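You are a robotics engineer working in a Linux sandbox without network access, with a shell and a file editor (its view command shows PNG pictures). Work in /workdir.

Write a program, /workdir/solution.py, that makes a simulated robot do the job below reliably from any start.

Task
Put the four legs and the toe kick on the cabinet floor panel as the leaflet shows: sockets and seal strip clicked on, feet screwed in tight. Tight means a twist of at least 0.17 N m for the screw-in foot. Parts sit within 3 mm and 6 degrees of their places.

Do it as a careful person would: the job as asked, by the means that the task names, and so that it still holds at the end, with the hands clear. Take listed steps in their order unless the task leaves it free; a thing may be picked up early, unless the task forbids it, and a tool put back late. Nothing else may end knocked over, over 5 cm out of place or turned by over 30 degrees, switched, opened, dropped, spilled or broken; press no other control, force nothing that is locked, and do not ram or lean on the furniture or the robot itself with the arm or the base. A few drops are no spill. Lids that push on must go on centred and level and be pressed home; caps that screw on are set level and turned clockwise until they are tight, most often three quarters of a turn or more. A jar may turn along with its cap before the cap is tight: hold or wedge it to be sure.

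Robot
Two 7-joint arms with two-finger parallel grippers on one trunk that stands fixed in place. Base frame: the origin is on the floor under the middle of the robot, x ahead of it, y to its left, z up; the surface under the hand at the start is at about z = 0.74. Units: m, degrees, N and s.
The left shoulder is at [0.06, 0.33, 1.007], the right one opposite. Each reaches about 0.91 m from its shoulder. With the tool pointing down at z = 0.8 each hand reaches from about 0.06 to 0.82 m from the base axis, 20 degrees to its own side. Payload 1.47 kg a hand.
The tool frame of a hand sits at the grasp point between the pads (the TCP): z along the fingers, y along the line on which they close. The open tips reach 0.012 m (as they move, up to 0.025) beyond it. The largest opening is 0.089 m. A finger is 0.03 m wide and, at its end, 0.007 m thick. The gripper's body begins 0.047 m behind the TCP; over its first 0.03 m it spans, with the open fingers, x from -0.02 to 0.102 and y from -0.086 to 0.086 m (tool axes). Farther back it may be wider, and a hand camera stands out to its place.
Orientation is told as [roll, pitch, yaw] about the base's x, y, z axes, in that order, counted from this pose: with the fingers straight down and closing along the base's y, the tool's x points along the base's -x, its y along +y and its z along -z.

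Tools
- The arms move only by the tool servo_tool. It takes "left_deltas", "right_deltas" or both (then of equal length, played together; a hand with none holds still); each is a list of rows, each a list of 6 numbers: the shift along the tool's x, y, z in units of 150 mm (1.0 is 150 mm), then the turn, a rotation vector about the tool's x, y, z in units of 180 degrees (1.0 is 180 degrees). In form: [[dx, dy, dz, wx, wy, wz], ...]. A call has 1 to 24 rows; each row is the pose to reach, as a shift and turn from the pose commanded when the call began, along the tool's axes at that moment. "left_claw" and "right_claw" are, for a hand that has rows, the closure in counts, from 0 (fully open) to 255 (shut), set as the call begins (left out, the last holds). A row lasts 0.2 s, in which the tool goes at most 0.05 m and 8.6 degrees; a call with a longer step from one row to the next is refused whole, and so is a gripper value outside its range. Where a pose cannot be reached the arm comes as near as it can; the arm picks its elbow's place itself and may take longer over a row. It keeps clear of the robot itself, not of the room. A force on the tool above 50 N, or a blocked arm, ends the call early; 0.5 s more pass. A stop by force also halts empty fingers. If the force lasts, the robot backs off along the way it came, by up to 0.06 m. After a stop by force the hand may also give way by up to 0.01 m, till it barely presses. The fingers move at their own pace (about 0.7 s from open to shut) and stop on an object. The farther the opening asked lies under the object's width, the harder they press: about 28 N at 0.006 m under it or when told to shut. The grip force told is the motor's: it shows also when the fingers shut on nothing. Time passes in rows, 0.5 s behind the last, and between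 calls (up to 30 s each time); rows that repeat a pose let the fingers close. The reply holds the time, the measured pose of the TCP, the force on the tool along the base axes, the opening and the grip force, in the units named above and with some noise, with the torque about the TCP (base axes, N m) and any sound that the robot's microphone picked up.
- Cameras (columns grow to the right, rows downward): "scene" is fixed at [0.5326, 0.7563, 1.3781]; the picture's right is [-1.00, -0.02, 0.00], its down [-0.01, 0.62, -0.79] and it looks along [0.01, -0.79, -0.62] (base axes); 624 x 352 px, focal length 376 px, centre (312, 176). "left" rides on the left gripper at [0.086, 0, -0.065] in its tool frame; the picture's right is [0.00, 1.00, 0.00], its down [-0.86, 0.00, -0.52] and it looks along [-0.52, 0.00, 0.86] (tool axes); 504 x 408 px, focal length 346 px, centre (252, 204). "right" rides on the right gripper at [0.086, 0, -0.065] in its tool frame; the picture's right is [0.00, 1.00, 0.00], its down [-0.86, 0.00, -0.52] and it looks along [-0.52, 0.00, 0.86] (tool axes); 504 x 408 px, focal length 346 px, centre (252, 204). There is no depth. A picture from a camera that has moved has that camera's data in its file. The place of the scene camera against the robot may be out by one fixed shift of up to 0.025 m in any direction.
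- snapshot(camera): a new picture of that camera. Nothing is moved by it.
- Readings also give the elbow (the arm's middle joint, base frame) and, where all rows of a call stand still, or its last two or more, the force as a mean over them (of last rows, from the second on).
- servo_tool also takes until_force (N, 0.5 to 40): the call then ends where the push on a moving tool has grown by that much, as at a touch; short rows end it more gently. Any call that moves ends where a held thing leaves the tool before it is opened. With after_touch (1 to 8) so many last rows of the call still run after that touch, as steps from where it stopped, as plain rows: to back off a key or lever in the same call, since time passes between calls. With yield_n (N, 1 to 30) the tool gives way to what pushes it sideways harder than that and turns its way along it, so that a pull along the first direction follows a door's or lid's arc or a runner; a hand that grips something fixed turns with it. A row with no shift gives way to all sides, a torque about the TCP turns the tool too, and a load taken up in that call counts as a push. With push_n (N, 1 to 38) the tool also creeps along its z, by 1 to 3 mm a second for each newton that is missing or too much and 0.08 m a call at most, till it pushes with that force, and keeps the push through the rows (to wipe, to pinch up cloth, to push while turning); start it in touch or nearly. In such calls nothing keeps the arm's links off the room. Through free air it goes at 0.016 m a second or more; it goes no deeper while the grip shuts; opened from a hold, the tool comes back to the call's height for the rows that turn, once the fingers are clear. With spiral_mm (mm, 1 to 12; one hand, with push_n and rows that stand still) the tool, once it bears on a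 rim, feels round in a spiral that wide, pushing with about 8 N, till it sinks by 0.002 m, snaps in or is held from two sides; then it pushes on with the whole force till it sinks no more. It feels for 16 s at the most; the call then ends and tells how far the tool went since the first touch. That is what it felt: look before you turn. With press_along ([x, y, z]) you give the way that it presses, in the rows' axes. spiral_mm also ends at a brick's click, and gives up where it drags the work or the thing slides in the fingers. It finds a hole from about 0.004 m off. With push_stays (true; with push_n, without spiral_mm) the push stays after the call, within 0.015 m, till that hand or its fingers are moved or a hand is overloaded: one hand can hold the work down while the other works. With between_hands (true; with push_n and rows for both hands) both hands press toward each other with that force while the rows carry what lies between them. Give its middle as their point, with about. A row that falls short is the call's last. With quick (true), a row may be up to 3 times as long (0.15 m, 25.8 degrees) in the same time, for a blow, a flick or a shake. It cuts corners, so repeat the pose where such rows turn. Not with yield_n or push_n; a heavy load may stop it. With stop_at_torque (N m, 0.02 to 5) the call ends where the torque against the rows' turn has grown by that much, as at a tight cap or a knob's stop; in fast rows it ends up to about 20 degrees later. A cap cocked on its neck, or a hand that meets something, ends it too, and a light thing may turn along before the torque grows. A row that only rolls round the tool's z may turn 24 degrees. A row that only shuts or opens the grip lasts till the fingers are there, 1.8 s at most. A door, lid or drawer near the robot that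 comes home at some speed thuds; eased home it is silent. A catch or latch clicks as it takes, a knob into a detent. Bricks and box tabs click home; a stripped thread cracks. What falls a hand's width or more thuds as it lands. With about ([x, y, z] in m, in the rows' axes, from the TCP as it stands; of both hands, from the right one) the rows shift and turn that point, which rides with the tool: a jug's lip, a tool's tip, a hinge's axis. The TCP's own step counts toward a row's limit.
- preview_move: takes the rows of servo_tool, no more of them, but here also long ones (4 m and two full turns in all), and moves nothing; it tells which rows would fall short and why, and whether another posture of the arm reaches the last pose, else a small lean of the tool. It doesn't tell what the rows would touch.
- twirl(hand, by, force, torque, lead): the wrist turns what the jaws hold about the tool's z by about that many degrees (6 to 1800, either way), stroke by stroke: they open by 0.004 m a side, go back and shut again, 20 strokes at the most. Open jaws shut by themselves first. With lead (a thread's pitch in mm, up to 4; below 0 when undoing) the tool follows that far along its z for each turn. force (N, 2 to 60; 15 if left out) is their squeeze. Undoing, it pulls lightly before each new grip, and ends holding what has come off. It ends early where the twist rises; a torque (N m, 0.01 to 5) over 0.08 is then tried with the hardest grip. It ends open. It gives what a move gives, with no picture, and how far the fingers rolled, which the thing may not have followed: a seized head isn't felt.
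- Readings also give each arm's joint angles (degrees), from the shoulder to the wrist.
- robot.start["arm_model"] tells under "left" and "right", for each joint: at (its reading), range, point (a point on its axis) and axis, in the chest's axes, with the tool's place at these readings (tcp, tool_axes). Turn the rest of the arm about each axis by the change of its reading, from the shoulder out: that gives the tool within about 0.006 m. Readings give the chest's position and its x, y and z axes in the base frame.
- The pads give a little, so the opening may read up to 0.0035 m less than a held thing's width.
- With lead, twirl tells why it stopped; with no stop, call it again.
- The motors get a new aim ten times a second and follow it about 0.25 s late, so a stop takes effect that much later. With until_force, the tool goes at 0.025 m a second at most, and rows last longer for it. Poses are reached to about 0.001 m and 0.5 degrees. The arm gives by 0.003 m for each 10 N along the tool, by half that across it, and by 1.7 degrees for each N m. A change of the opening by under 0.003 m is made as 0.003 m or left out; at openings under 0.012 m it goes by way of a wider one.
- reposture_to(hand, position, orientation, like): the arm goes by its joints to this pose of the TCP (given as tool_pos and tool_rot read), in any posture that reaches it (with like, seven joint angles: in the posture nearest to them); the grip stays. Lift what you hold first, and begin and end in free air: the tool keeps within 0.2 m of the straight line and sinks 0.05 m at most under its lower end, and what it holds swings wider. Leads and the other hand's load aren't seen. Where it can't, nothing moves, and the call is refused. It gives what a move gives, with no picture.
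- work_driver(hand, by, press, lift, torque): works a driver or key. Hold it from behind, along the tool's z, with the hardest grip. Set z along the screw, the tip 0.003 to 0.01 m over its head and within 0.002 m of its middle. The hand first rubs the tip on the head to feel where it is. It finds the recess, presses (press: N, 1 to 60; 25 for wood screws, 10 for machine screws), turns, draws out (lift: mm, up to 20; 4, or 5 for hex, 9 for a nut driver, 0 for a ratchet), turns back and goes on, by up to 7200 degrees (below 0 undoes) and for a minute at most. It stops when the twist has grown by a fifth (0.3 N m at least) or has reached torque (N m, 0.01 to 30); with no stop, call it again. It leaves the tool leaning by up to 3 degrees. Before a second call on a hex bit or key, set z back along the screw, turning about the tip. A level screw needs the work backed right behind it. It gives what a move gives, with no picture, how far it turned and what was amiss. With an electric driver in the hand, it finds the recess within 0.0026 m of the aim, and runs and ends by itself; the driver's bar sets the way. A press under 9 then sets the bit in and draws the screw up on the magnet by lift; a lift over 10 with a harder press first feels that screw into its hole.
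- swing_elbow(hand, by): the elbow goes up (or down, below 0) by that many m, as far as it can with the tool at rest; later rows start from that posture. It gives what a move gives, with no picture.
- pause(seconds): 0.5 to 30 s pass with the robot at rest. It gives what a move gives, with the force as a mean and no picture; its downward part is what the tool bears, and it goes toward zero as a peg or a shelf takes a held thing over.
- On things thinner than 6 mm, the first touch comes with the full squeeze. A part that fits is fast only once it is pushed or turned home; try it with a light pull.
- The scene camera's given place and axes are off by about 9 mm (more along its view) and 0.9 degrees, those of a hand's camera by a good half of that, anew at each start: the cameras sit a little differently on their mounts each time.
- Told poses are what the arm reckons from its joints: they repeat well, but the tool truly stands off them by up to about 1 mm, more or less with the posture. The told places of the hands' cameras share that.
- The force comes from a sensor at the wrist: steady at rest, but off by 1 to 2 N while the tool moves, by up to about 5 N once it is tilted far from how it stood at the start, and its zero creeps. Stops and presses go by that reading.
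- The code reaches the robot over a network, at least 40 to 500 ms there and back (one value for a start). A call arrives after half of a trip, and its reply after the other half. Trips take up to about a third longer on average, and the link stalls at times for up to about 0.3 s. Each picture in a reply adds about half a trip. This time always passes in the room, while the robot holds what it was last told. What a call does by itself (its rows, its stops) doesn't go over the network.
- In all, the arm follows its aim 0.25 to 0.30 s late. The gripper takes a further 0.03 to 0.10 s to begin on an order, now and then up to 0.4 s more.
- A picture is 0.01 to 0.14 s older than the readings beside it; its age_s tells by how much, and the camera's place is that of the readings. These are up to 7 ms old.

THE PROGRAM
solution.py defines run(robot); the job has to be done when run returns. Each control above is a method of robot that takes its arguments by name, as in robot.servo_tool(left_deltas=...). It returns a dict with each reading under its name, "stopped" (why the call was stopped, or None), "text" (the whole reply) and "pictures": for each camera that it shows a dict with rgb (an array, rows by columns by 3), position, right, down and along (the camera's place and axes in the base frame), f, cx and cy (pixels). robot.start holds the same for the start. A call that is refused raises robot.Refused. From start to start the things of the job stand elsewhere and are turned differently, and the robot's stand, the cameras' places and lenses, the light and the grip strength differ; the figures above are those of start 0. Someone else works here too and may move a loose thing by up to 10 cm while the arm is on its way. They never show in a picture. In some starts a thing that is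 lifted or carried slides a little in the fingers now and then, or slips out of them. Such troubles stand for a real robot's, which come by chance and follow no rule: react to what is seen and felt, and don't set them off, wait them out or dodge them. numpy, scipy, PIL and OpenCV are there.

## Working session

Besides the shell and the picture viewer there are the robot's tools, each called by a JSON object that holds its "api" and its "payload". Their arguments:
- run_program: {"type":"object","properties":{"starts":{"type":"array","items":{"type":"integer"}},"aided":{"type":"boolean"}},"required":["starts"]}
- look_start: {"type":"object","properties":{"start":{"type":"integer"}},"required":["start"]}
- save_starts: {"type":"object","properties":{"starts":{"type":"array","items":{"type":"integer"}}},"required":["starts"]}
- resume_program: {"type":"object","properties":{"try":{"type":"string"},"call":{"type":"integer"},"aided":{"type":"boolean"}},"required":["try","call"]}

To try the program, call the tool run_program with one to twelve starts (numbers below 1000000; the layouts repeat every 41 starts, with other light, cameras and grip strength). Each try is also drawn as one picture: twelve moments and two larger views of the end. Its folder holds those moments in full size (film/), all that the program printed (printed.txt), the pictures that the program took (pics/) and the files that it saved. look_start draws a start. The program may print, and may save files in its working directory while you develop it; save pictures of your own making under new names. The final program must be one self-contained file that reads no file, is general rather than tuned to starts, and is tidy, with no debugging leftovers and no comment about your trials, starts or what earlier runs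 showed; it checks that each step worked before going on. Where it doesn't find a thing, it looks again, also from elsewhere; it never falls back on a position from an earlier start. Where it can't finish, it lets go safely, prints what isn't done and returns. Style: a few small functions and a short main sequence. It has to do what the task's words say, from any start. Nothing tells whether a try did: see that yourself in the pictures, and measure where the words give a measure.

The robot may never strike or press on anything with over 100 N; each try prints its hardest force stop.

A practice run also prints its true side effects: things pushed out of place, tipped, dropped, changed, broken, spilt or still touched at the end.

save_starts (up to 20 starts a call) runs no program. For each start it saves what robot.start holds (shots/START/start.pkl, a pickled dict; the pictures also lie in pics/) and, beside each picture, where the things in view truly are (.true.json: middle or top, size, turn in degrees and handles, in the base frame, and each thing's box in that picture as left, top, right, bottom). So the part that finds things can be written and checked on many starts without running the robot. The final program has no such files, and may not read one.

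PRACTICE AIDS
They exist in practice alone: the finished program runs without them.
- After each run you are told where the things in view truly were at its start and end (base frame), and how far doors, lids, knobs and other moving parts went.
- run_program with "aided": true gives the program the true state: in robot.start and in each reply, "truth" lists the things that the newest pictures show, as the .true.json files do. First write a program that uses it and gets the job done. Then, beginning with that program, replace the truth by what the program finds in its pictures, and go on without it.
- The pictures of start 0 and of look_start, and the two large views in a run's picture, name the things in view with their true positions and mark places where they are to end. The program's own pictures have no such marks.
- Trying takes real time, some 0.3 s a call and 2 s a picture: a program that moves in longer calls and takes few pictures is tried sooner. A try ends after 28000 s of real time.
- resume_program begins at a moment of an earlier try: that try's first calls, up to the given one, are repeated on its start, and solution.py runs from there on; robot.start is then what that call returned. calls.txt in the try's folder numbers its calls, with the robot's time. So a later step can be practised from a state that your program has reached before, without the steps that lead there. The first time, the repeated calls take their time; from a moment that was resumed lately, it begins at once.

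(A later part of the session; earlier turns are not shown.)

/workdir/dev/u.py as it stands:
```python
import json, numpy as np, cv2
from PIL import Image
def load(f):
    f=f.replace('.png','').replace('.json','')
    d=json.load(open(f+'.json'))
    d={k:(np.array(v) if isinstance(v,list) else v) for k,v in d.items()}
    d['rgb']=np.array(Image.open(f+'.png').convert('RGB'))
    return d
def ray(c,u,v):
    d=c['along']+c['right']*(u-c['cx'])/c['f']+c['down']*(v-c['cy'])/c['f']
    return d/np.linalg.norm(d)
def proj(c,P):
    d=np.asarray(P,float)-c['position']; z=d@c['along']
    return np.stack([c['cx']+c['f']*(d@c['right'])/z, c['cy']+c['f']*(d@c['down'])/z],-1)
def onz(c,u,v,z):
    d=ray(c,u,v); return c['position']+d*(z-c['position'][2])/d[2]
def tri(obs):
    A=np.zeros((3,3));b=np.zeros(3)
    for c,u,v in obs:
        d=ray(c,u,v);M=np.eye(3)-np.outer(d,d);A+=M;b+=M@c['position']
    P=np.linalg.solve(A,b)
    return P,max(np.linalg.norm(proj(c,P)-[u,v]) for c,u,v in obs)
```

```bash
cd /workdir; cat src/g_plan.py src/h_job.py
```

```text
# ---------------------------------------------------------------- choosing the hand and the grip

LEANS = (0, 7, 14, 21, 28)
SPREAD = 0.018


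@dataclass
class Way:
    """How a part gets to its place: the arm that puts it there, its hold, and where it takes the part from."""
    cost: float
    arm: Arm = None
    hold: np.ndarray = None
    place: np.ndarray = None
    source: object = None


def grip(kind, yaw, lean):
    """The tool's pose in the frame of the part that it holds."""
    height = 0.009 * np.sin(np.radians(lean)) - kind.depth / 2
    return hand_pose([0.0, 0.0, height], yaw, lean) @ pose(z=kind.depth / 2 - fingertip(kind.width))


def hand_points(opening):
    """Points on the fingertips, the fingers, the gripper's body and the camera, in the tool's frame."""
    tip, side = fingertip(opening), opening / 2
    rings = [(0.010, side, tip), (0.010, side + 0.008, tip), (0.016, side + 0.013, tip - 0.025),
             (0.016, side + 0.030, -0.025)] + [(0.020, y, -0.047) for y in np.linspace(0.01, side + 0.042, 5)]
    points = [(a * x, b * y, z) for x, y, z in rings for a in (-1, 0, 1) for b in (-1, 1)]
    return np.array(points + [(x, y, -0.047) for x in (0.04, 0.06, 0.08, 0.102) for y in (-0.02, 0.0, 0.02)])


def strain(arm, tool, width, obstacles):
    """How awkward this pose is for the arm and the open hand; infinite where it will not do."""
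    stretch, wind, slant = arm.stretch(raised(tool, 0.025)), abs(arm.wind(tool)), abs(tool[2, 1])
    if stretch > STRETCH - 0.004 or wind > 150 or slant > 0.4 or tilt_of(tool @ DOWN) > 42:
        return np.inf
    points = apply(tool, hand_points(width + SPREAD))
    swept = np.vstack([points + height * (lifted(tool, 1.0) - tool)[:3, 3] for height in (0.0, 0.02, 0.04)]
                      if slant > 0.05 else [points])
    gap = min([points[12:, 2].min() - TABLE - 0.020] + [thing.gap(swept) for thing in obstacles])
    if gap < 0.003:
        return np.inf
    excess = np.maximum([(stretch - 0.59) / 0.03, (wind - 100) / 40, (0.015 - gap) / 0.008, slant / 0.15], 0.0)
    return excess @ excess


def low_way(arm, goal, things):
    """Poses that carry the held part over to the goal, clear of the things and no higher than it needs to be."""
    scenery, carried = surface(things), np.vstack([hand_points(arm.opening), surface([arm.held])[::3]])
    path = [arm.order] + arm.line(arm.order, raised(goal, (arm.order - goal)[2, 3]), 0.03)
    lifts = []
    for points in (apply(tool, carried) for tool in path):
        ground = np.where(cdist(points[:, :2], scenery[:, :2]) < 0.03, scenery[:, 2], TABLE + 0.038).max(1)
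        lifts.append((ground - points[:, 2]).max() + 0.015)
    rows = np.arange(len(path))
    lifts = (lifts - 0.03 * np.maximum(np.abs(rows - rows[:, None]) - 1, 0)).max(1)
    return [raised(tool, lift) for tool, lift in zip(path, lifts)]


def open_spot(job, arm):
    """The pose of the tool that lays the held part down in the middle of the panel, as it hangs now."""
    def cost(tool):
        points = surface([arm.held.moved(tool)])
        crowded = min(thing.gap(points) for thing in job.things()) < 0.01
        return min(strain(arm, tool, arm.opening, job.things()), 50.0) + 100.0 * crowded

    base = pose(*arm.load().middle()[:2], arm.load().heights()[0])
    return min((job.panel @ pose(y=0.02, yaw=yaw) @ inv(base) @ arm.tool for yaw in ALL_ROUND), key=cost)


def taking(job, arm, part, hold, width):
    """The cost of taking a loose part with this hold; what has been tried before costs more."""
    tool = part.pose @ hold
    tries = sum(distance(tool, tried) < 0.008 and angle_between(tool, tried) < 25 for tried in job.tried)
    return 3.0 * tries + strain(arm, tool, max(width, part.kind.width), near(job.things(), part.pose))


def turned_places(kind, place):
    return [place @ turn for turn in spun(range(0, 360, kind.symmetry))]


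def putting(job, arm, kind, place, hold):
    """The cost of putting a part in its place with this hold, and the best of the turns that it fits in."""
    around = near(job.things(), job.panel @ place)
    inward = unit(job.panel[:3, 3] - (job.panel @ place)[:3, 3])
    tools = [(job.panel @ turned @ hold, turned) for turned in turned_places(kind, place)]
    return min(((strain(arm, tool, kind.width, around) + 0.5 * (1 + tool[:3, 0] @ inward), turned)
                for tool, turned in tools), key=lambda option: option[0])


def best_way(job, kind, place, sources):
    """The cheapest way to this place; sources(arm, hold) gives where the part can come from, with the costs."""
    best = Way(np.inf)
    for lean, arm, yaw in itertools.product(LEANS, job.arms, kind.holds):
        hold, base = grip(kind, yaw, lean), lean / 7.0 + 0.3 * (arm is not job.busy)
        if base < best.cost:
            cost, turned = putting(job, arm, kind, place, hold)
            for more, source in sources(arm, hold) if base + cost < best.cost else ():
                if base + cost + more < best.cost:
                    best = Way(base + cost + more, arm, hold, turned, source)
    return best


def possible_ways(job, kind, sources):
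    """A way for each vacant place that has one, the hardest first."""
    ways = [best_way(job, kind, place, sources) for place in job.vacant(kind)]
    return sorted((way for way in ways if way.cost < np.inf), key=lambda way: -way.cost)


# ---------------------------------------------------------------- the state of the work

class Job:
    """What is known about the work: the panel, the parts on it, and the loose parts."""

    def __init__(self, robot):
        self.arms = [Arm(robot, side) for side in ("left", "right")]
        self.busy = self.arms[0]
        self.panel = self.middle = None
        self.mounted, self.loose, self.tried = [], [], []

    def assembly(self):
        return [Thing(PANEL, self.panel)] + [part.moved(self.panel) for part in self.mounted]

    def things(self):
        return [part.moved(self.panel) for part in self.mounted] + self.loose

    def other(self, arm):
        return self.arms[arm is self.arms[0]]

    def vacant(self, kind):
        return [place for place in kind.places
                if not any(part.kind is kind and distance(part.pose, place) < 0.03 for part in self.mounted)]

    def missing(self, kind):
        return len(self.vacant(kind)) - sum(part.kind is kind for part in self.loose)

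    def go(self, arm, goal, opening=None):
        """Take this arm to the goal over everything on the table, after the other has made room."""
        if arm is not self.busy:
            self.park()
            self.busy = arm
        height = max([TABLE + KICKS.stored] + [part.heights()[1] for part in self.things()]) + 0.055
        high_way = [raised(tool, max(0.0, height - tool[2, 3])) for tool in (arm.order, goal)]
        arm.travel((low_way(arm, goal, self.things()) if arm.held else high_way) + [goal], opening)

    def park(self):
        self.go(self.busy, self.busy.park())
        self.busy.unwind()

    def look(self, arm, tool):
        self.go(arm, tool, None if arm.held else OPEN)
        return arm.snap()

    def look_round(self, arm, target, stances):
        side = np.sign(arm.shoulder[1])
        return [self.look(arm, arm.aim(target, reach, wind * side, lean)) for reach, wind, lean in stances]


# ---------------------------------------------------------------- finding out where everything is

PANEL_SPOTS = (0.54, 0.02), (0.44, 0.0), (0.60, 0.12), (0.58, -0.12), (0.42, 0.12), (0.42, -0.12)
CALIBRATION = (0.32, 130, 0), (0.34, 70, 20), (0.24, 20, 45), (0.36, -10, 35), (0.34, -70, 20), (0.30, -130, 0)
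OVERVIEW = (0.40, -70, 25), (0.40, 0, 15), (0.40, 70, 15)
CLOSE_UP = (0.27, -110, -5), (0.27, 0, 25), (0.27, 110, -5)
BOARDS = {0.31: (SOCKETS, CLIPS, KICKS), -0.31: (TUBES, FEET, STRIPS)}
FARTHER = (0.13, 0.16), (0.13, -0.16), (0.0, 0.50), (0.0, -0.50)


def set_up(job):
    """Let each hand find the panel and calibrate its camera on it."""
    for arm in job.arms:
        arm.unwind()
    for arm in job.arms:
        for x, y in PANEL_SPOTS:
            panel = find_panel(job.look(arm, arm.aim(np.array([x, y, TABLE]), 0.46, 20.0, 30.0)))
            if panel is not None:
                panel = calibrate(arm, panel, job.look_round(arm, apply(panel, HOLES.mean(0)), CALIBRATION))
            if panel is not None:
                break
        else:
            raise Trouble("the floor panel was not found")
        job.panel, job.middle = panel, panel[:3, 3] - [0.015, 0.0, 0.0]


def overview(job, x, y):
    middle = job.middle + [x, y, 0.0]
    return Map(job.look_round(job.arms[y < 0] if y else job.busy, middle, OVERVIEW), middle, 0.30)


def follow_panel(job, area):
    """Find the panel again; it may have been moved."""
    turns = spun(yaw_of(job.panel) + np.arange(-40, 41, 2), job.panel[2, 3])
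    fits = []
    for job.panel in [job.panel] + [frame for _, frame in area.matches(PANEL, turns, 2)]:
        fits.append(fit(job.assembly(), area.views, (0.004, 0.004, 0.001, 0, 0, 2)))
    job.panel = max(fits, key=lambda result: result[1])[0]
    LOG.note("follow", [(desc(f), round(s, 2)) for f, s in fits])  # dev


def inspect(job, part):
    """Look from close by how a stray part lies; returns it, if it is really there."""
    kind, middle = part.kind, part.middle()
    views = job.look_round(job.arms[int(middle[1] < 0.0)], middle, CLOSE_UP)
    merit, part = find_stray(kind, [Map(views, middle, 0.20 if kind.long else 0.08)], job.things(), [part.pose])
    LOG.note("inspect", kind.name, round(merit, 2), part and desc(part.pose), part and round(tilt_of(part.pose)))  # dev
    if merit < 1.15:
        return None
    if kind is STRIPS:
        part.pose = turn_channel(part.pose, views)
        LOG.note("channel", desc(part.pose))  # dev
    [LOG.draw(view, [part], [], "inspect %.2f" % merit) for view in views]  # dev
    return part


def search(job, areas):
    """Look through the areas for the parts that are missing."""
    for kind in KINDS[::-1]:
        hints = [job.panel @ raised(place, height) for place in job.vacant(kind) for height in (0.0, kind.entry)]
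        mistaken = []
        while job.missing(kind) and len(mistaken) < 3:
            merit, guess = find_stray(kind, areas, job.things() + mistaken, hints)
            LOG.note("stray", kind.name, round(merit, 2), guess and desc(guess.pose), guess and round(tilt_of(guess.pose)))  # dev
            if merit < 0.9:
                break
            part = inspect(job, guess)
            (job.loose if part else mistaken).append(part or guess)


def undisturbed(job, part, before):
    """Whether a part stands where one stood before, and no hand has been at it."""
    return (any(distance(part.pose, old.pose) < 0.003 and not old.astray for old in before)
            and all(distance(part.pose, tool) > 0.04 for tool in job.tried))


def take_stock(job):
    """Find the panel and all loose parts: on their boards, or wherever they have got to."""
    before, job.loose = job.loose, []
    areas = [overview(job, 0.0, 0.0)]
    follow_panel(job, areas[0])
    for y, kinds in sorted(BOARDS.items(), key=lambda board: -board[0] * job.busy.shoulder[1]):
        areas.append(overview(job, 0.0, y))
        for kind in filter(job.missing, kinds):
            found = find_standing(kind, areas[-1], job.things())
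            job.loose += [part for part in found if not job.tried or undisturbed(job, part, before)][:job.missing(kind)]
    turn_with_row([part for part in job.loose if part.kind is TUBES])
    search(job, areas)
    for x, y in FARTHER:
        if any(map(job.missing, KINDS)):
            search(job, [overview(job, x, y)])


# ---------------------------------------------------------------- measuring from close by

def measure_loose(job, part, view):
    others = near(job.things(), part.pose) + [BOARD] * (not part.astray)
    slack = (0.002, 0.002, 0.002, 3, 3, 3) if part.astray else (0.003, 0.003, 0.001, 0, 0, 3)
    frame, support = best_fit(part.kind, [part.pose], [view], slack, others)
    LOG.note("loose", part.kind.name, desc(inv(part.pose) @ frame), round(support, 2))  # dev
    LOG.draw(view, [Part(part.kind, frame)], others, "loose %.2f" % support)  # dev
    if support < 0.25 or distance(frame, part.pose) > 0.012:
        raise Trouble(f"the {part.kind.name} is not where it was")
    part.pose = frame


def measure_held(arm, view, untouched):
    """Fit a small part in the hand; it may have slid between the fingers, and a touch may have tilted it."""
    kind, load = arm.held.kind, arm.load()
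    slack = (0.002, 0.001, 0.002, 2.5 if load.astray else 0.5, 0.5 if untouched and not load.astray else 2.5, kind.spin)
    spins = spun(range(0, 90, 10) if kind is TUBES and load.astray else [0])
    starts = [raised(load.pose, z) @ spin for z in (0.0, -0.003) for spin in spins]
    frame, support = best_fit(kind, starts, [view], slack, axes=arm.tool[:3, :3])
    pivot = arm.tool @ pose(z=fingertip(kind.width) - kind.depth / 2)
    for pitches, margin in ((0,), 0.07), ((-14, -7, 7, 14), 0.15):
        if support < 0.6:
            starts = [pivot @ pose(x, 0.0, z, pitch=pitch) @ inv(pivot) @ load.pose for pitch in pitches
                      for x in np.arange(-0.008, 0.009, 0.004) for z in np.arange(-0.008, kind.depth, 0.004)]
            wide = best_fit(kind, starts, [view], slack, axes=arm.tool[:3, :3])
            LOG.note("held-wide", round(support, 2), round(wide[1], 2), desc(inv(frame) @ wide[0]))  # dev
            frame, support = wide if wide[1] > support + margin else (frame, support)
    LOG.note("held", kind.name, "in tool", desc(inv(arm.tool) @ frame @ DOWN), "moved", desc(inv(load.pose) @ frame), round(support, 2))  # dev
    LOG.draw(view, [Part(kind, frame)], [], "held %.2f" % support)  # dev
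    if support < 0.3:
        raise Trouble(f"the {kind.name} is not seen between the fingers")
    arm.held.pose = inv(arm.tool) @ frame


def measure_slide(arm, view):
    """The ends of a long part in the hand are out of sight; only a clear slide downward is taken from the picture."""
    kind, load = arm.held.kind, arm.load()
    fits = [fit([load.moved(pose(z=-drop))], [view], (0.0001, 0.0004, 0.001, 0.1, 0.2, 0.1), axes=arm.tool[:3, :3])
            for drop in np.arange(0.0, kind.depth, 0.003)]
    frame, support = max(fits, key=lambda result: result[1])
    LOG.note("held", kind.name, "moved", desc(inv(load.pose) @ frame), round(support, 2), round(fits[0][1], 2))  # dev
    LOG.draw(view, [Part(kind, frame)], [], "held %.2f" % support)  # dev
    if support > 0.7 and load.pose[2, 3] - frame[2, 3] > 0.003:
        arm.held.pose = inv(arm.tool) @ frame


def measure_panel(job, arm, view):
    """Fit the panel with all that is on it; returns its pose as this view has it."""
    others = job.loose + ([arm.load()] if arm.held else [])
    frame, support = fit(job.assembly(), [view], (0.003, 0.003, 0.001, 0.1, 0.1, 1), others)
    if support < 0.55:
        wide = fit(job.assembly(), [view], (0.01, 0.01, 0.001, 0.1, 0.1, 3), others, reaches=(20, 14, 8, 5, 3, 2, 2))
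        LOG.note("wide", round(support, 2), round(wide[1], 2))  # dev
        frame, support = max((frame, support), wide, key=lambda result: result[1])
    LOG.note("panel", desc(frame), round(support, 2))  # dev
    LOG.draw(view, [Thing(PANEL, frame)] + [part.moved(frame) for part in job.mounted], others, "panel %.2f" % support)  # dev
    if support < 0.4:
        raise Trouble("the panel is not where it was")
    job.panel = pose(*frame[:3, 3], yaw_of(frame))
    return frame


def measure_goal(job, arm, view, kind, place):
    """Where a part has to go, from the panel and from the part that takes it."""
    panel = measure_panel(job, arm, view)
    goal = pose(*(panel @ place)[:3, 3], yaw_of(panel @ place))
    mate = {TUBES: SOCKETS, CLIPS: TUBES, FEET: TUBES, STRIPS: KICKS}.get(kind)
    parts = [part.moved(panel) for part in job.mounted]
    for part in parts:
        if part.kind is mate and np.linalg.norm((part.pose - goal)[:2, 3]) < 0.02:
            others = near(parts + job.loose, part.pose) + ([arm.load()] if arm.held else [])
            frame, support = fit([part], [view], (0.001, 0.001, 0.0003, 0, 0, 0.5), others, reaches=(3, 2, 2))
            LOG.note("mate", desc(inv(part.pose) @ frame), round(support, 2))  # dev
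            frame = frame if support > 0.4 else part.pose
            goal = pose(*frame[:2, 3], goal[2, 3], yaw_of(goal) + wrap(yaw_of(frame) - yaw_of(goal), 90.0))
    return goal


def measure_placed(job, view, part, goal):
    """Fit a part that should be at its goal; it may be where it was let go, but no deeper than the goal."""
    others = [thing for thing in job.things() if distance(thing.pose, part.pose) > 1e-6]
    starts = [goal, raised(part.pose, max(0.0, goal[2, 3] - part.pose[2, 3]))]
    frame, support = best_fit(part.kind, starts, [view], (0.002, 0.002, 0.001, 0.5, 0.5, 3), others)
    LOG.note("check", part.kind.name, desc(inv(goal) @ frame), round(support, 2))  # dev
    LOG.draw(view, [Part(part.kind, frame)], others, "check %.2f" % support)  # dev
    if support < 0.3 or tilt_of(frame) > 6.0:
        raise Trouble(f"the {part.kind.name} is not seen in its place")
    part.pose = frame
```

```bash
cd /workdir; cat src/i_steps.py src/j_hand.py src/k_screw.py src/z_main.py; cat dev/drop_tail.py dev/build.sh dev/fake.py
```

```text
# ---------------------------------------------------------------- handling the parts

def grasp(job, arm, part, hold, width):
    """Come down round a loose part and shut the fingers on it."""
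    tool, opening = part.pose @ hold, max(width, part.kind.width) + SPREAD
    tips = apply(tool, [0.0, 0.0, fingertip(width)])
    job.go(arm, lifted(tool, part.heights()[1] - tips[2] + 0.01), opening)
    if arm.move(tool, step=0.005, until_force=6):
        if distance(arm.tool, tool) > 0.007:
            raise Trouble(f"the fingers met something on the way down to the {part.kind.name}")
        tool = lifted(arm.tool, fingertip(width) - fingertip(opening) + 0.001)
    arm.move(tool)
    shut_on(arm, part, width)
    job.loose.remove(part)


def shut_on(arm, part, width):
    arm.set_fingers(0.0)
    if abs(arm.opening - width) > 0.005:
        raise Trouble(f"the fingers shut to {arm.opening:.3f} m on the {part.kind.name}")
    arm.held, arm.gripped, arm.origin = part.moved(inv(arm.tool)), arm.opening, part.pose
    if not part.astray:
        arm.held.pose[1, 3] = 0.0


def pick(job, arm, part, hold, width):
    job.tried.append(part.pose @ hold)
    measure_loose(job, part, job.look(arm, arm.sight(part, part.pose @ hold)))
    grasp(job, arm, part, hold, width)
    if arm.move(arm.within_reach(raised(arm.order, 0.025)), step=0.005, until_force=40):
        raise Trouble(f"the {part.kind.name} is stuck")


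def release(job, arm):
    part, arm.held = arm.load(), None
    job.loose.append(part)
    arm.set_fingers(arm.opening + SPREAD)
    arm.move(arm.within_reach(lifted(arm.order, part.kind.depth + 0.008)), step=0.01)
    return part


def gap(arm, goal):
    """How far the held part is above its goal."""
    return arm.load().pose[2, 3] - goal[2, 3]


def lead_in(arm, goal, turns):
    """Lower the held part into its mate; where it catches, turn it a little under a light push."""
    kind = arm.held.kind
    tool = goal @ inv(arm.held.pose)
    arm.move(raised(tool, kind.entry + 0.004), step=0.015)
    arm.move(raised(tool, kind.entry + 0.002))
    arm.move(raised(tool, kind.inside - 0.003), step=0.0015, until_force=min(3.0, kind.probe))
    LOG.note("off", desc(inv(goal) @ arm.load().pose))  # dev
    touch = gap(arm, goal)
    for turn in (0.0, 0.0, *turns, 0.0):
        if gap(arm, goal) < kind.inside:
            break
        sinking = gap(arm, goal) < touch - 0.001
        arm.bear(max(kind.probe, sinking * kind.push[0] / 2), tool)
        if turn:
            arm.turn(goal[:3, 3], turn, turns[0] / 6, stop_at_torque=0.2)
        LOG.note("off", desc(inv(goal) @ arm.load().pose))  # dev
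    return gap(arm, goal) < kind.inside


def push_home(arm, goal):
    """Push the held part down, step by step, till it clicks or is at its place."""
    least, most = arm.held.kind.push
    if gap(arm, goal) > 0.008:
        arm.move(raised(arm.order, 0.002 - gap(arm, goal)), step=0.004, until_force=6)
    for _ in range(16):
        if arm.clicked or arm.force[2] > most or gap(arm, goal) < (0.003 if arm.force[2] > least else -0.008):
            break
        arm.bear(arm.force[2] + (3.0 if least < 8 else 6.0), goal @ inv(arm.held.pose))
    LOG.note("off", desc(inv(goal) @ arm.load().pose), "F %.0f" % arm.force[2])  # dev
    arm.relax()


def feel_in(arm, goal, radius):
    """Try to get the held part in at its goal, and then round about that."""
    kind = arm.held.kind
    arm.move(raised(goal @ inv(arm.held.pose), kind.entry + 0.025))
    if arm.move(raised(arm.order, -0.018), step=0.005, until_force=8):
        return False
    arm.clicked = False
    for x, y in [(0.0, 0.0), *circle(np.full(6, radius))]:
        if lead_in(arm, goal @ pose(x, y), kind.turns[:2] if x or y else kind.turns):
            return True
        arm.move(raised(arm.tool, 0.006), step=0.005)
    return False


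def seat(job, arm, place, hold):
    """Put the held part in its place; where it does not go in, look again.  Returns the place as it was turned."""
    kind = arm.held.kind
    for attempt, radius in enumerate((0.002, 0.0012, 0.003, 0.002)):
        view = job.look(arm, drawn_back(job.panel @ place @ hold))
        if kind.long:
            measure_slide(arm, view)
        else:
            measure_held(arm, view, untouched=attempt == 0)
        place = min(turned_places(kind, place), key=lambda turned: angle_between(job.panel @ turned, arm.load().pose))
        goal = measure_goal(job, arm, view, kind, place)
        if feel_in(arm, goal, radius):
            push_home(arm, goal)
            return place
        if kind is SOCKETS:
            place = turn_pegs(job, arm, place)
        hold = inv(arm.held.pose)
    raise Trouble(f"the {kind.name} does not go in")


def turn_pegs(job, arm, place):
    """A socket's pegs are hidden under its square plate: take them to stand the other way, if the arm can."""
    held = arm.held.pose @ pose(yaw=90.0)
    cost, turned = putting(job, arm, SOCKETS, place, inv(held))
    if cost == np.inf:
        return place
    arm.held.pose = held
    return turned


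def press(arm, part, hold):
    """Press on the top of a part with the fingertips."""
    tool = raised(part.pose @ hold, part.kind.depth)
    arm.move(raised(tool, 0.01), opening=max(part.kind.width - 0.014, 0.0))
    arm.move(raised(tool, -0.004), step=0.002, until_force=4)
    for _ in range(12):
        if not arm.clicked and arm.force[2] < part.kind.push[1] + 2:
            arm.bear(arm.force[2] + 6.0, tool)
    arm.move(raised(tool, 0.02), step=0.005)


def mend(job, arm, part, hold, goal):
    """Take hold of a part that does not sit well, ease it over to its goal and push it home."""
    grasp(job, arm, part, hold, part.kind.width)
    arm.move(raised(arm.order, 0.002), step=0.001)
    arm.move(raised(goal @ inv(arm.held.pose), gap(arm, goal)), step=0.001)
    push_home(arm, goal)
    part = release(job, arm)
    if part.kind.push[0] > 8 and not arm.clicked:
        press(arm, part, hold)
    return part


def sits_well(part, goal, leeway):
    off = inv(goal) @ part.pose
    straight = part.kind.symmetry < 180 or abs(yaw_of(off)) < 2.5
    return straight and np.hypot(*off[:2, 3]) < leeway and -0.004 < off[2, 3] < 0.0025


def settle(job, arm, part, place, hold):
    """Look at a part that was just let go, and mend its seat till it is right."""
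    kind = part.kind
    for leeway, nudge in (kind.leeway, 0.0), (kind.leeway, 0.0015), (0.0025, -0.0015), (0.003, None):
        view = job.look(arm, arm.sight(part, job.panel @ place @ hold))
        goal = measure_goal(job, arm, view, kind, place)
        measure_placed(job, view, part, goal)
        if arm.clicked:
            goal = job.panel @ place
        unfastened = kind.clicks and not arm.clicked
        if sits_well(part, goal, leeway) and not unfastened:
            job.loose.remove(part)
            job.mounted.append(Part(kind, place if kind in (SOCKETS, TUBES) else inv(job.panel) @ part.pose))
            return job.mounted[-1]
        LOG.note("MEND", kind.name, arm.clicked, desc(inv(goal) @ part.pose))  # dev
        if nudge is not None:
            part = mend(job, arm, part, hold, goal @ pose(nudge * unfastened))
    raise Trouble(f"the {kind.name} does not sit right in its place")


# ---------------------------------------------------------------- righting a fallen part between the two hands

BODY = Shape([Prism(rectangle(0.122, 0.150, 0.041), -0.100, -0.047), Prism(circle(np.full(12, 0.05)), -0.200, -0.077)])
MEETING = [pose(0.50, 0.0, 1.04, pitch=pitch) for pitch in range(0, 360, 15)]


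def holds_from_above(part, handles, width):
    """The holds on these handles of a fallen part that clear the rest of it and what it lies on."""
    for handle, turn, lean in itertools.product(handles, (0, 180), (0, 15, -15, 30, -30)):
        frame = part.pose @ handle
        x, y, z = frame[:3, 1]
        if abs(z) < 0.4:
            tool = (pose(*frame[:3, 3], np.degrees(np.arctan2(-x, y)), roll=np.degrees(np.arcsin(z)))
                    @ hand_pose([0, 0, 0], turn, lean) @ pose(z=0.008 - fingertip(width)))
            tool = lifted(tool, max(0.0, part.heights()[0] + 0.002 - surface(fingers(tool, width))[:, 2].min()))
            if part.gap(surface(fingers(tool, width + 0.008))) > 0.002:
                yield inv(part.pose) @ tool


def hands_gap(kind, giving, taking_hold):
    """The least room between the hand that gives a part and the hand that takes it."""
    hands = [fingers(hold, width + SPREAD / 2) + [Thing(BODY, hold)]
             for hold, width in ((giving, kind.handle_width), (taking_hold, kind.width))]
    return min(thing.gap(points) for hand, points in zip(hands, map(surface, hands[::-1])) for thing in hand)


def meeting(taker, giving, hold):
    """The cost and the part's pose for the hands to meet, each from its own side, the cameras away from the robot."""
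    left, right = (hold, giving) if taker.side == "left" else (giving, hold)
    frame = pose(*(left[:3, 3] + right[:3, 3]) / 2)
    across = unit(right[:3, 2] - left[:3, 2])
    ahead = unit(np.cross(across, left[:3, 0]))
    frame[:3, :3] = np.column_stack([ahead, across, np.cross(ahead, across)])
    frames = np.array(MEETING) @ inv(frame)
    tools = np.array([frames @ left, frames @ right])
    costs = (0.5 * (1 - tools[..., 0, 0]) ** 2 + 2 * (1 + tools[..., 2, 2]) ** 2).sum(0)
    costs[(tools[..., 0, 0].min(0) < -0.5) | (tools[..., 2, 2].max(0) > 0.2)] = np.inf
    return costs.min(), frames[costs.argmin()]


def handover_ways(job, part):
    """The ways in which one hand lifts the part by a handle and the other takes it by its top."""
    kind, lifts = part.kind, {}
    holds = list(holds_from_above(part, kind.handles, kind.handle_width))
    for arm in job.arms:
        options = [(taking(job, job.other(arm), part, hold, kind.handle_width), hold) for hold in holds]
        lifts[arm] = sorted((option for option in options if option[0] < np.inf), key=lambda option: option[0])[:10]

    def sources(arm, hold):
        for cost, giving in lifts[arm]:
            cost += meeting(arm, giving, hold)[0]
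            if cost < np.inf and (room := hands_gap(kind, giving, hold)) > 0.002:
                yield cost + 0.01 / room, giving

    return possible_ways(job, kind, sources)


def beside(arm, tool):
    """The upright pose from which an arm tips its hand over to this one."""
    return hand_pose([0.46, 0.7 * arm.shoulder[1], 1.06], hand_yaw(tool))


def pass_across(giver, taker, tool):
    """The taker comes in along its fingers, takes over, and goes back the way it came."""
    kind = giver.held.kind
    taker.reach(tool @ pose(z=-0.04), step=0.02)
    try:
        taker.reach(tool, step=0.005, until_force=5)
        shut_on(taker, giver.load(), kind.width)
        giver.held = None
        giver.set_fingers(giver.opening + SPREAD)
    finally:
        taker.move(tool @ pose(z=-0.08), step=0.01, opening=None if taker.held else kind.width + SPREAD)


def hand_over(job, part, way):
    kind, taker, giver = part.kind, way.arm, job.other(way.arm)
    pick(job, giver, part, way.source, kind.handle_width)
    giving = inv(giver.held.pose)
    frame = meeting(taker, giving, way.hold)[1]
    job.go(giver, beside(giver, frame @ giving))
    try:
        taker.move(beside(taker, frame @ way.hold), opening=kind.width + SPREAD)
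        giver.reach(frame @ giving)
        taker.reach(frame @ way.hold @ pose(z=-0.10))
        pass_across(giver, taker, giver.load().pose @ way.hold)
    finally:
        job.busy = taker if taker.held else giver
        idle = job.other(job.busy)
        idle.move(beside(idle, idle.order), step=0.03)
        idle.move(idle.park())
        idle.unwind()
        job.busy.move(beside(job.busy, job.busy.order), step=0.03)


def lift_anyhow(job, part):
    """Lift a part by whatever hold there is room for; returns whether there was one."""
    kind = part.kind
    grips = (kind.handles, kind.handle_width), (spun(kind.holds, -kind.depth / 2), kind.width)
    options = [(taking(job, arm, part, hold, width), arm, hold, width) for handles, width in grips
               for hold in holds_from_above(part, handles, width) for arm in job.arms]
    cost, arm, hold, width = min(options, key=lambda option: option[0], default=(np.inf, None, None, 0.0))
    if cost < np.inf:
        pick(job, arm, part, hold, width)
    return cost < np.inf


# ---------------------------------------------------------------- screwing the feet in

PITCH = 0.005
TIGHT = 0.25
SCREWED_IN = 0.101


def screw_stance(job, foot):
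    """The arm and the lean that allow the widest strokes, and how far these go to each side."""
    options = []
    for arm, lean in itertools.product(job.arms, LEANS):
        easy = arm.easy_yaw(foot[:3, 3])
        span = 0
        while span < 120 and arm.stretch(pose(*foot[:3, 3]) @ grip(FEET, easy + span + 20, lean)) < STRETCH - 0.008:
            span += 4
        options.append((span - 6 * lean + 10 * (arm is job.busy) - 500 * (span < 30), arm, lean, max(span, 10)))
    return max(options, key=lambda option: option[0])[1:]


def stroke(arm, top, hold, angle):
    """Grip the foot and turn it clockwise; returns how far it sank and whether it is tight."""
    arm.move(top @ hold)
    arm.move(top @ hold)
    arm.set_fingers(0.0)
    if abs(arm.opening - FEET.width) > 0.005:
        raise Trouble(f"the fingers shut to {arm.opening:.3f} m on the foot")
    start = arm.tool
    if arm.turn(top[:3, 3], -angle, 8.0, PITCH * angle / 360, stop_at_torque=0.12):
        for _ in range(10):
            if arm.torque[2] <= TIGHT:
                arm.turn(top[:3, 3], -3.0, 1.0)
    result = start[2, 3] - arm.tool[2, 3] - 0.0003 * arm.force[2], arm.torque[2] > TIGHT
    arm.set_fingers(FEET.width + SPREAD)
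    return result


def tighten(job, foot):
    """Screw the foot in, stroke by stroke, and see that it is down on its tube."""
    arm, lean, span = screw_stance(job, job.panel @ foot.pose)
    LOG.note("----- screw", arm.side, lean, span)  # dev
    spot = (job.panel @ foot.pose)[:3, 3]
    hold = grip(FEET, arm.easy_yaw(spot) + span, lean)
    view = job.look(arm, drawn_back(pose(*spot) @ hold))
    top = pose(*(measure_panel(job, arm, view) @ foot.pose)[:3, 3])
    arm.move(raised(top @ hold, 0.025), opening=FEET.width + SPREAD)
    for _ in range(900 // span + 1):
        sunk, tight = stroke(arm, top, hold, 2 * span)
        top, foot.pose = raised(top, -sunk), raised(foot.pose, -sunk)
        if tight:
            break
    else:
        raise Trouble("the foot does not get tight")
    arm.move(arm.within_reach(raised(arm.order, 0.025)))
    LOG.note("top", desc(inv(job.panel) @ top))  # dev
    foot.pose = pose(*foot.pose[:2, 3], SCREWED_IN, yaw_of(foot.pose))
    view = job.look(arm, drawn_back(arm.order))
    goal = measure_goal(job, arm, view, FEET, pose(*foot.pose[:3, 3]))
    seen = foot.moved(job.panel)
    measure_placed(job, view, seen, goal)
    foot.pose = inv(job.panel) @ seen.pose
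    if not sits_well(seen, goal, FEET.leeway):
        raise Trouble("the foot is not down on its tube")


# ---------------------------------------------------------------- the job

ATTEMPTS = 8


def direct_ways(job, kind, parts):
    return possible_ways(job, kind, lambda arm, hold: [(taking(job, arm, part, hold, kind.width), part) for part in parts])


def fetch(job, kind):
    """Get a part of this kind into a hand that can put it in its place, one that has gone astray first."""
    parts = [part for part in job.loose if part.kind is kind]
    for group in [[part] for part in parts if part.astray] + [[part for part in parts if not part.astray]]:
        if ways := direct_ways(job, kind, group):
            way = ways[0]
            LOG.note("=====", kind.name, way.arm.side, "cost %.1f" % way.cost, desc(way.source.pose), "->", desc(way.place), "lean", round(tilt_of(way.hold @ DOWN)))  # dev
            pick(job, way.arm, way.source, way.hold, kind.width)
            return way
        for part in (part for part in group if part.astray):
            if ways := handover_ways(job, part):
                way = ways[-1]  # dev
                LOG.note("===== handover", kind.name, way.arm.side, "cost %.1f" % way.cost, desc(part.pose), desc(way.source), desc(way.hold))  # dev
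                hand_over(job, part, ways[-1])
                return ways[-1]
            if lift_anyhow(job, part):
                raise Trouble(f"the {kind.name} lay too close to other things and is put down in the open")
    raise Trouble(f"no {kind.name} is found that can be taken")


def mount(job, kind):
    """Bring one part of this kind to its place; returns it."""
    way = fetch(job, kind)
    place = seat(job, way.arm, way.place, way.hold)
    hold = inv(way.arm.held.pose)
    return settle(job, way.arm, release(job, way.arm), place, hold)


def free_hand(job):
    """Put down what the working hand holds, open it and lift it clear."""
    arm = job.busy
    if arm.held:
        tool = open_spot(job, arm) if arm.held.astray else arm.origin @ inv(arm.held.pose)
        job.go(arm, raised(tool, 0.06))
        arm.move(raised(tool, -0.002), step=0.004, until_force=5)
        release(job, arm)
    else:
        arm.set_fingers(arm.opening + SPREAD)
        arm.move(arm.within_reach(lifted(arm.order, 0.04)), step=0.01)


def persist(job, step, subject):
    """Do a step; after trouble, free the hand, look where everything is, and try again."""
    for attempt in range(ATTEMPTS):
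        try:
            if attempt:
                free_hand(job)
                take_stock(job)
            return step(job, subject)
        except Trouble as trouble:
            LOG.note("TROUBLE", trouble)  # dev
            if attempt == ATTEMPTS - 1:
                raise
            print(f"Trying again: {trouble}.")


def run(robot):
    robot = Logged(robot)  # dev
    job = Job(robot)
    LOG.resume(job)  # dev
    try:
        set_up(job)
        take_stock(job)
        for kind in KINDS:
            while job.vacant(kind):
                LOG.save(job)  # dev
                part = persist(job, mount, kind)
                if kind is FEET:
                    persist(job, tighten, part)
        print("All parts are in their places.")
    except Trouble as trouble:
        print(f"Giving up: {trouble}.")
        for kind in filter(job.vacant, KINDS):
            print(f"Not done: {len(job.vacant(kind))} x {kind.name}.")
    for step in free_hand, Job.park:
        with contextlib.suppress(Trouble):
            step(job)


# ---------------------------------------------------------------- dev: let go of parts on purpose to practise the recovery
import random
_travel, _mount, _set_up = Arm.travel, mount, set_up
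PLAN = dict(armed=False, odds={}, count=0)


def set_up(job):
    _set_up(job)
    seed = int(job.panel[0, 3] * 1e3) * 7 + int(job.panel[1, 3] * 1e3) + SEED
    random.seed(seed)
    PLAN['odds'] = [{SOCKETS: 0.4, TUBES: 0.5, CLIPS: 0.5, FEET: 0.5, STRIPS: 1.0}, {CLIPS: 0.5, FEET: 0.7, STRIPS: 1.0},
                    {TUBES: 0.6, FEET: 0.5, STRIPS: 1.0}][random.randrange(3)]
    LOG.note('ODDS', {k.name: v for k, v in PLAN['odds'].items()})


def mount(job, kind):
    key = (kind.name, len(job.vacant(kind)))
    PLAN['armed'] = key not in PLAN and random.random() < PLAN['odds'].get(kind, 0.0)
    PLAN[key] = True
    try:
        return _mount(job, kind)
    finally:
        PLAN['armed'] = False


def travel(self, corners, opening=None):
    if not (self.held and PLAN['armed']):
        return _travel(self, corners, opening)
    PLAN['armed'] = False
    path = [self.within_reach(tool) for start, end in zip([self.order] + corners, corners) for tool in self.line(start, end)]
    k = random.randrange(1, len(path) + 1)
    self.play(path[:k])
    LOG.note('DROP', self.held.kind.name, desc(self.load().pose))
    part, self.held = self.held, None
    self.play(path[k:k + 2] or path[-1:], self.opening + 0.012)
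    self.play([self.order], 0.0)
    raise Trouble(f"the {part.kind.name} was let go for practice")


Arm.travel = travel
SEED = 0
ATTEMPTS = 5
#!/bin/bash
# build.sh [main file]: development build with logging; build.sh final: the tidy program
cd /workdir
if [ "$1" = final ]; then cat src/[a-z]_*.py | grep -v '  # dev$' > solution.py
else cat src/[a-y]_*.py dev/proxy.py ${1:-src/z_main.py} > solution.py; fi
python3 -m py_compile solution.py && wc -l solution.py
exec(open('/workdir/dev/rv.py').read())
class R:
    start=pickle.load(open(sorted(glob.glob('/workdir/shots/*/start.pkl'))[0],'rb'))
def job_at(run,n):
    st=state(run,n); job=Job(R); job.panel=st['panel']; job.middle=st['middle']; job.busy=job.arms[st['busy']]
    for a,m,w in zip(job.arms,st['mounts'],st['whites']): a.mount=m; a.white=w
    job.mounted=[Part(KINDS[k],f) for k,f in st['mounted']]; job.loose=[Part(KINDS[k],f,a) for k,f,a in st['loose']]
    return job
def P(x,y,z,r,p,yw): return pose(x/1e3,y/1e3,z/1e3,yw,p,r)
def tool_at(run,n):
    for l in open(f'/workdir/runs/{run}/log.txt'):
        if l.startswith(f'{n} '):
            f=l.split(' | ')[1].split(); p=eval(f[0]); r=eval(f[1]); return pose(*p,*r[::-1])@DOWN, float(f[4])
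```

```bash
cd /workdir; dev/build.sh; cat dev/rv.py dev/v.py; cat dev/proxy.py; ls runs | tail -30
```

```text
1696 solution.py
exec(open('/workdir/dev/v.py').read())
import os,re
def state(run,n=None):
    fs=sorted(glob.glob(f'/workdir/runs/{run}/state_*.pkl'),key=lambda f:int(re.findall(r'(\d+)\.pkl',f)[0]))
    fs=[f for f in fs if n is None or int(re.findall(r'(\d+)\.pkl',f)[0])<=n]
    return pickle.load(open(fs[-1],'rb'))
def view_at(run,n,w=0.0888):
    calls=[int(l.split()[0]) for l in open(f'/workdir/runs/{run}/log.txt') if re.match(r'\d+ snapshot',l)]
    pics=sorted([f for f in glob.glob(f'/workdir/runs/{run}/pics/*.png') if not os.path.basename(f).startswith('000')],key=lambda f:int(os.path.basename(f).split('_')[0]))
    f=pics[calls.index(n)]; st=state(run,n); v=V(f,w,st['mounts']['right' in f]); v.white=st['whites']['right' in f]; return v
import sys,json,pickle,glob,time; sys.path.insert(0,'/workdir/dev')
from PIL import Image, ImageDraw
import u
class LOG:
    note=staticmethod(print); draw=staticmethod(lambda *a: None)
for f in sorted(glob.glob('/workdir/src/[a-y]_*.py')): exec(compile(open(f).read(),f,'exec'))
np.set_printoptions(precision=4,suppress=True,linewidth=200)
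M0={'left':twist(np.array([4.783,-1.135,3.95])/1000,np.radians([0.173,-0.024,-0.098])),'right':twist(np.array([-1.217,2.272,5.897])/1000,np.radians([0.245,0.04,0.152]))}
NOM=np.eye(4);NOM[:3,:3]=np.array([[0,-0.8565,-0.5162],[1,0,0],[0,-0.5162,0.8565]]);NOM[:3,3]=[0.0868,0,-0.0655]
def V(f,w=0.0888,mount=None):
    p=u.load(f if f.startswith('/') else '/workdir/runs/'+f); side='left' if 'left' in f else 'right'
    v=View(p,M0[side] if mount is None else mount); v.tool=v.told@inv(NOM); v.blockers=fingers(v.tool,w); return v
def show(v,things,others=(),box=None,sc=3,gamma=0.6,blk=False,txt=''):
    im=(255*(v.rgb/255)**gamma).astype(np.uint8)
    e=np.vstack([t.edges(v.eye) for t in things]); e=e[v.shows(e[:,:3],(*things,*others))]
    px=v.project(e[:,:3])
    if blk: px=np.vstack([px]+[v.project(t.edges(v.eye)[:,:3]) for t in v.blockers])
    if box is None:
        c=(px.max(0)+px.min(0))/2 if len(px) else np.array([252,204]); h=max(np.ptp(px,axis=0).max()/2+12,30) if len(px) else 200
    else: c,h=np.array(box[:2]),box[2]
    S=480; k=S/(2*h)
    A=np.array([[k,0,S/2-k*c[0]],[0,k,S/2-k*c[1]]])
    out=cv2.warpAffine(im,A,(S,S),flags=cv2.INTER_CUBIC)
    for p in px@A[:,:2].T+A[:,2]:
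        if abs(p).max()<2000: cv2.circle(out,(int(round(p[0]*8)),int(round(p[1]*8))),9,(255,0,0),-1,cv2.LINE_AA,3)
    cv2.putText(out,txt,(3,14),0,0.45,(255,255,0),1,cv2.LINE_AA)
    return out
def save(ims,cols=4,scale=1):
    ims=list(ims)
    while len(ims)%cols: ims.append(ims[0]*0)
    M=np.vstack([np.hstack(ims[i:i+cols]) for i in range(0,len(ims),cols)])
    if scale!=1: M=cv2.resize(M,None,fx=scale,fy=scale,interpolation=cv2.INTER_AREA)
    Image.fromarray(M).save('/workdir/dev/m.png')
def desc(T):
    e=Rotation.from_matrix(T[:3,:3]).as_euler('xyz',degrees=True)
    return '[%.4f %.4f %.4f | %.1f %.1f %.2f]'%(*T[:3,3],*e)

# ---------------------------------------------------------------- dev logging
class Logged:
    KEYS = ('tool_pos', 'tool_rot', 'contact_force', 'ft_torque', 'grip_width', 'joint angles')
    def __init__(self, robot):
        self._r = robot; self.start = robot.start; self.Refused = robot.Refused
        self.n = 0; self.f = open('log.txt', 'w')
        global LOG
        LOG = self
    def note(self, *a):
        with np.printoptions(precision=4, suppress=True, linewidth=250):
            print('#', *a, file=self.f, flush=True)
    def save(self, job):
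        import pickle
        st = dict(panel=job.panel, middle=job.middle, busy=job.arms.index(job.busy), mounts=[a.mount for a in job.arms], whites=[a.white for a in job.arms],
                  mounted=[(KINDS.index(p.kind), p.pose) for p in job.mounted], loose=[(KINDS.index(p.kind), p.pose, p.astray) for p in job.loose])
        pickle.dump(st, open(f'state_{self.n}.pkl', 'wb')); self.note('STATE', self.n)
    def resume(self, job):
        import pickle
        if 'RESUME' in globals():
            self.n, blob = RESUME; st = pickle.loads(blob)
            job.panel = st['panel']; job.middle = st['middle']; job.busy = job.arms[st['busy']]
            for a, m, w in zip(job.arms, st['mounts'], st['whites']): a.mount = m; a.white = w
            job.mounted = [Part(KINDS[k], f) for k, f in st['mounted']]; job.loose = [Part(KINDS[k], f, a) for k, f, a in st['loose']]
            g = globals(); real = g['take_stock']
            g['set_up'] = lambda job: None
            g['take_stock'] = lambda job: g.__setitem__('take_stock', real)
    def draw(self, v, things, others=(), txt=''):
        im = (255 * (v.rgb / 255) ** 0.6).astype(np.uint8)
        e = np.vstack([t.edges(v.eye) for t in things]); e = e[v.shows(e[:, :3], (*things, *others))]
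        px = v.project(e[:, :3])
        c = (px.max(0) + px.min(0)) / 2 if len(px) else np.array([252, 204]); h = max(np.ptp(px, axis=0).max() / 2 + 25, 50) if len(px) else 250
        S = 400; k = S / (2 * h); A = np.array([[k, 0, S / 2 - k * c[0]], [0, k, S / 2 - k * c[1]]])
        out = cv2.warpAffine(im, A, (S, S), flags=cv2.INTER_CUBIC)
        for p in px @ A[:, :2].T + A[:, 2]: cv2.circle(out, (int(round(p[0] * 8)), int(round(p[1] * 8))), 7, (255, 0, 0), -1, cv2.LINE_AA, 3)
        cv2.putText(out, f'{self.n} {txt}', (3, 14), 0, 0.5, (255, 255, 0), 1, cv2.LINE_AA)
        self.k = self.__dict__.get('k', 0) + 1
        cv2.imwrite(f'fit_{self.n:04d}_{self.k:03d}_{txt.split()[0]}.jpg', out[..., ::-1])
    def __getattr__(self, name):
        fn = getattr(self._r, name)
        def call(**kw):
            try:
                r = fn(**kw)
            except Exception as e:
                self.note('REFUSED', name, e); raise
            self.n += 1
            args = ','.join(f"{k}={len(v) if k.endswith('deltas') else (np.round(v, 3).tolist() if isinstance(v, (list, float)) else v)}" for k, v in kw.items())
            s = f"{self.n} {name} {args}"
            sides = [h for h in ('left', 'right') if h + '_deltas' in kw or kw.get('hand') == h] or (['left', 'right'] if name == 'pause' else [])
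            if 't' in r:
                s += f" t={r['t']}"
                for h in sides:
                    s += ' | ' + ' '.join(str(r.get(h + '_' + k)).replace(' ', '') for k in self.KEYS)
            extra = [l for l in r['text'].split('\n') if not l.startswith(('t:', 'left_', 'right_', 'chest', 'taken')) and 'joints allow' not in l]
            if extra: s += ' >> ' + ' / '.join(extra)
            s = s.replace('the force on the tool changed by as much as was asked', 'TOUCH').replace("the commanded pose now lies on the row's line, as far along as the tool got", 'cmd=line').replace('the commanded pose is now the measured one', 'cmd=meas').replace('it sank and bears again, or is held from two sides', 'SANK').replace(' (left hand)', '').replace(' (right hand)', '').replace('stopped in row', 'row')
            s = s.replace("the commanded pose now lies on the row's line, as far along as the tool got", 'cmd=line').replace('the commanded pose now lies on the rows line, as far along as the tool got', 'cmd=line')
            print(s, file=self.f, flush=True)
            return r
        return call


def desc(T):
    e = Rotation.from_matrix(T[:3, :3]).as_euler('xyz', degrees=True)
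    return '[%.1f %.1f %.1f | %.1f %.1f %.1f]' % (*1000 * T[:3, 3], *e)


020_start3
020_start4
020_start6
020_start9
021_start14
021_start5
022_start0
022_start11
022_start14
022_start17
022_start18
022_start20
022_start21
022_start3
022_start5
022_start6
022_start7
022_start9
023_start0
023_start10
023_start12
023_start15
023_start16
023_start19
023_start2
023_start21
023_start22
023_start4
023_start6
023_start8
```

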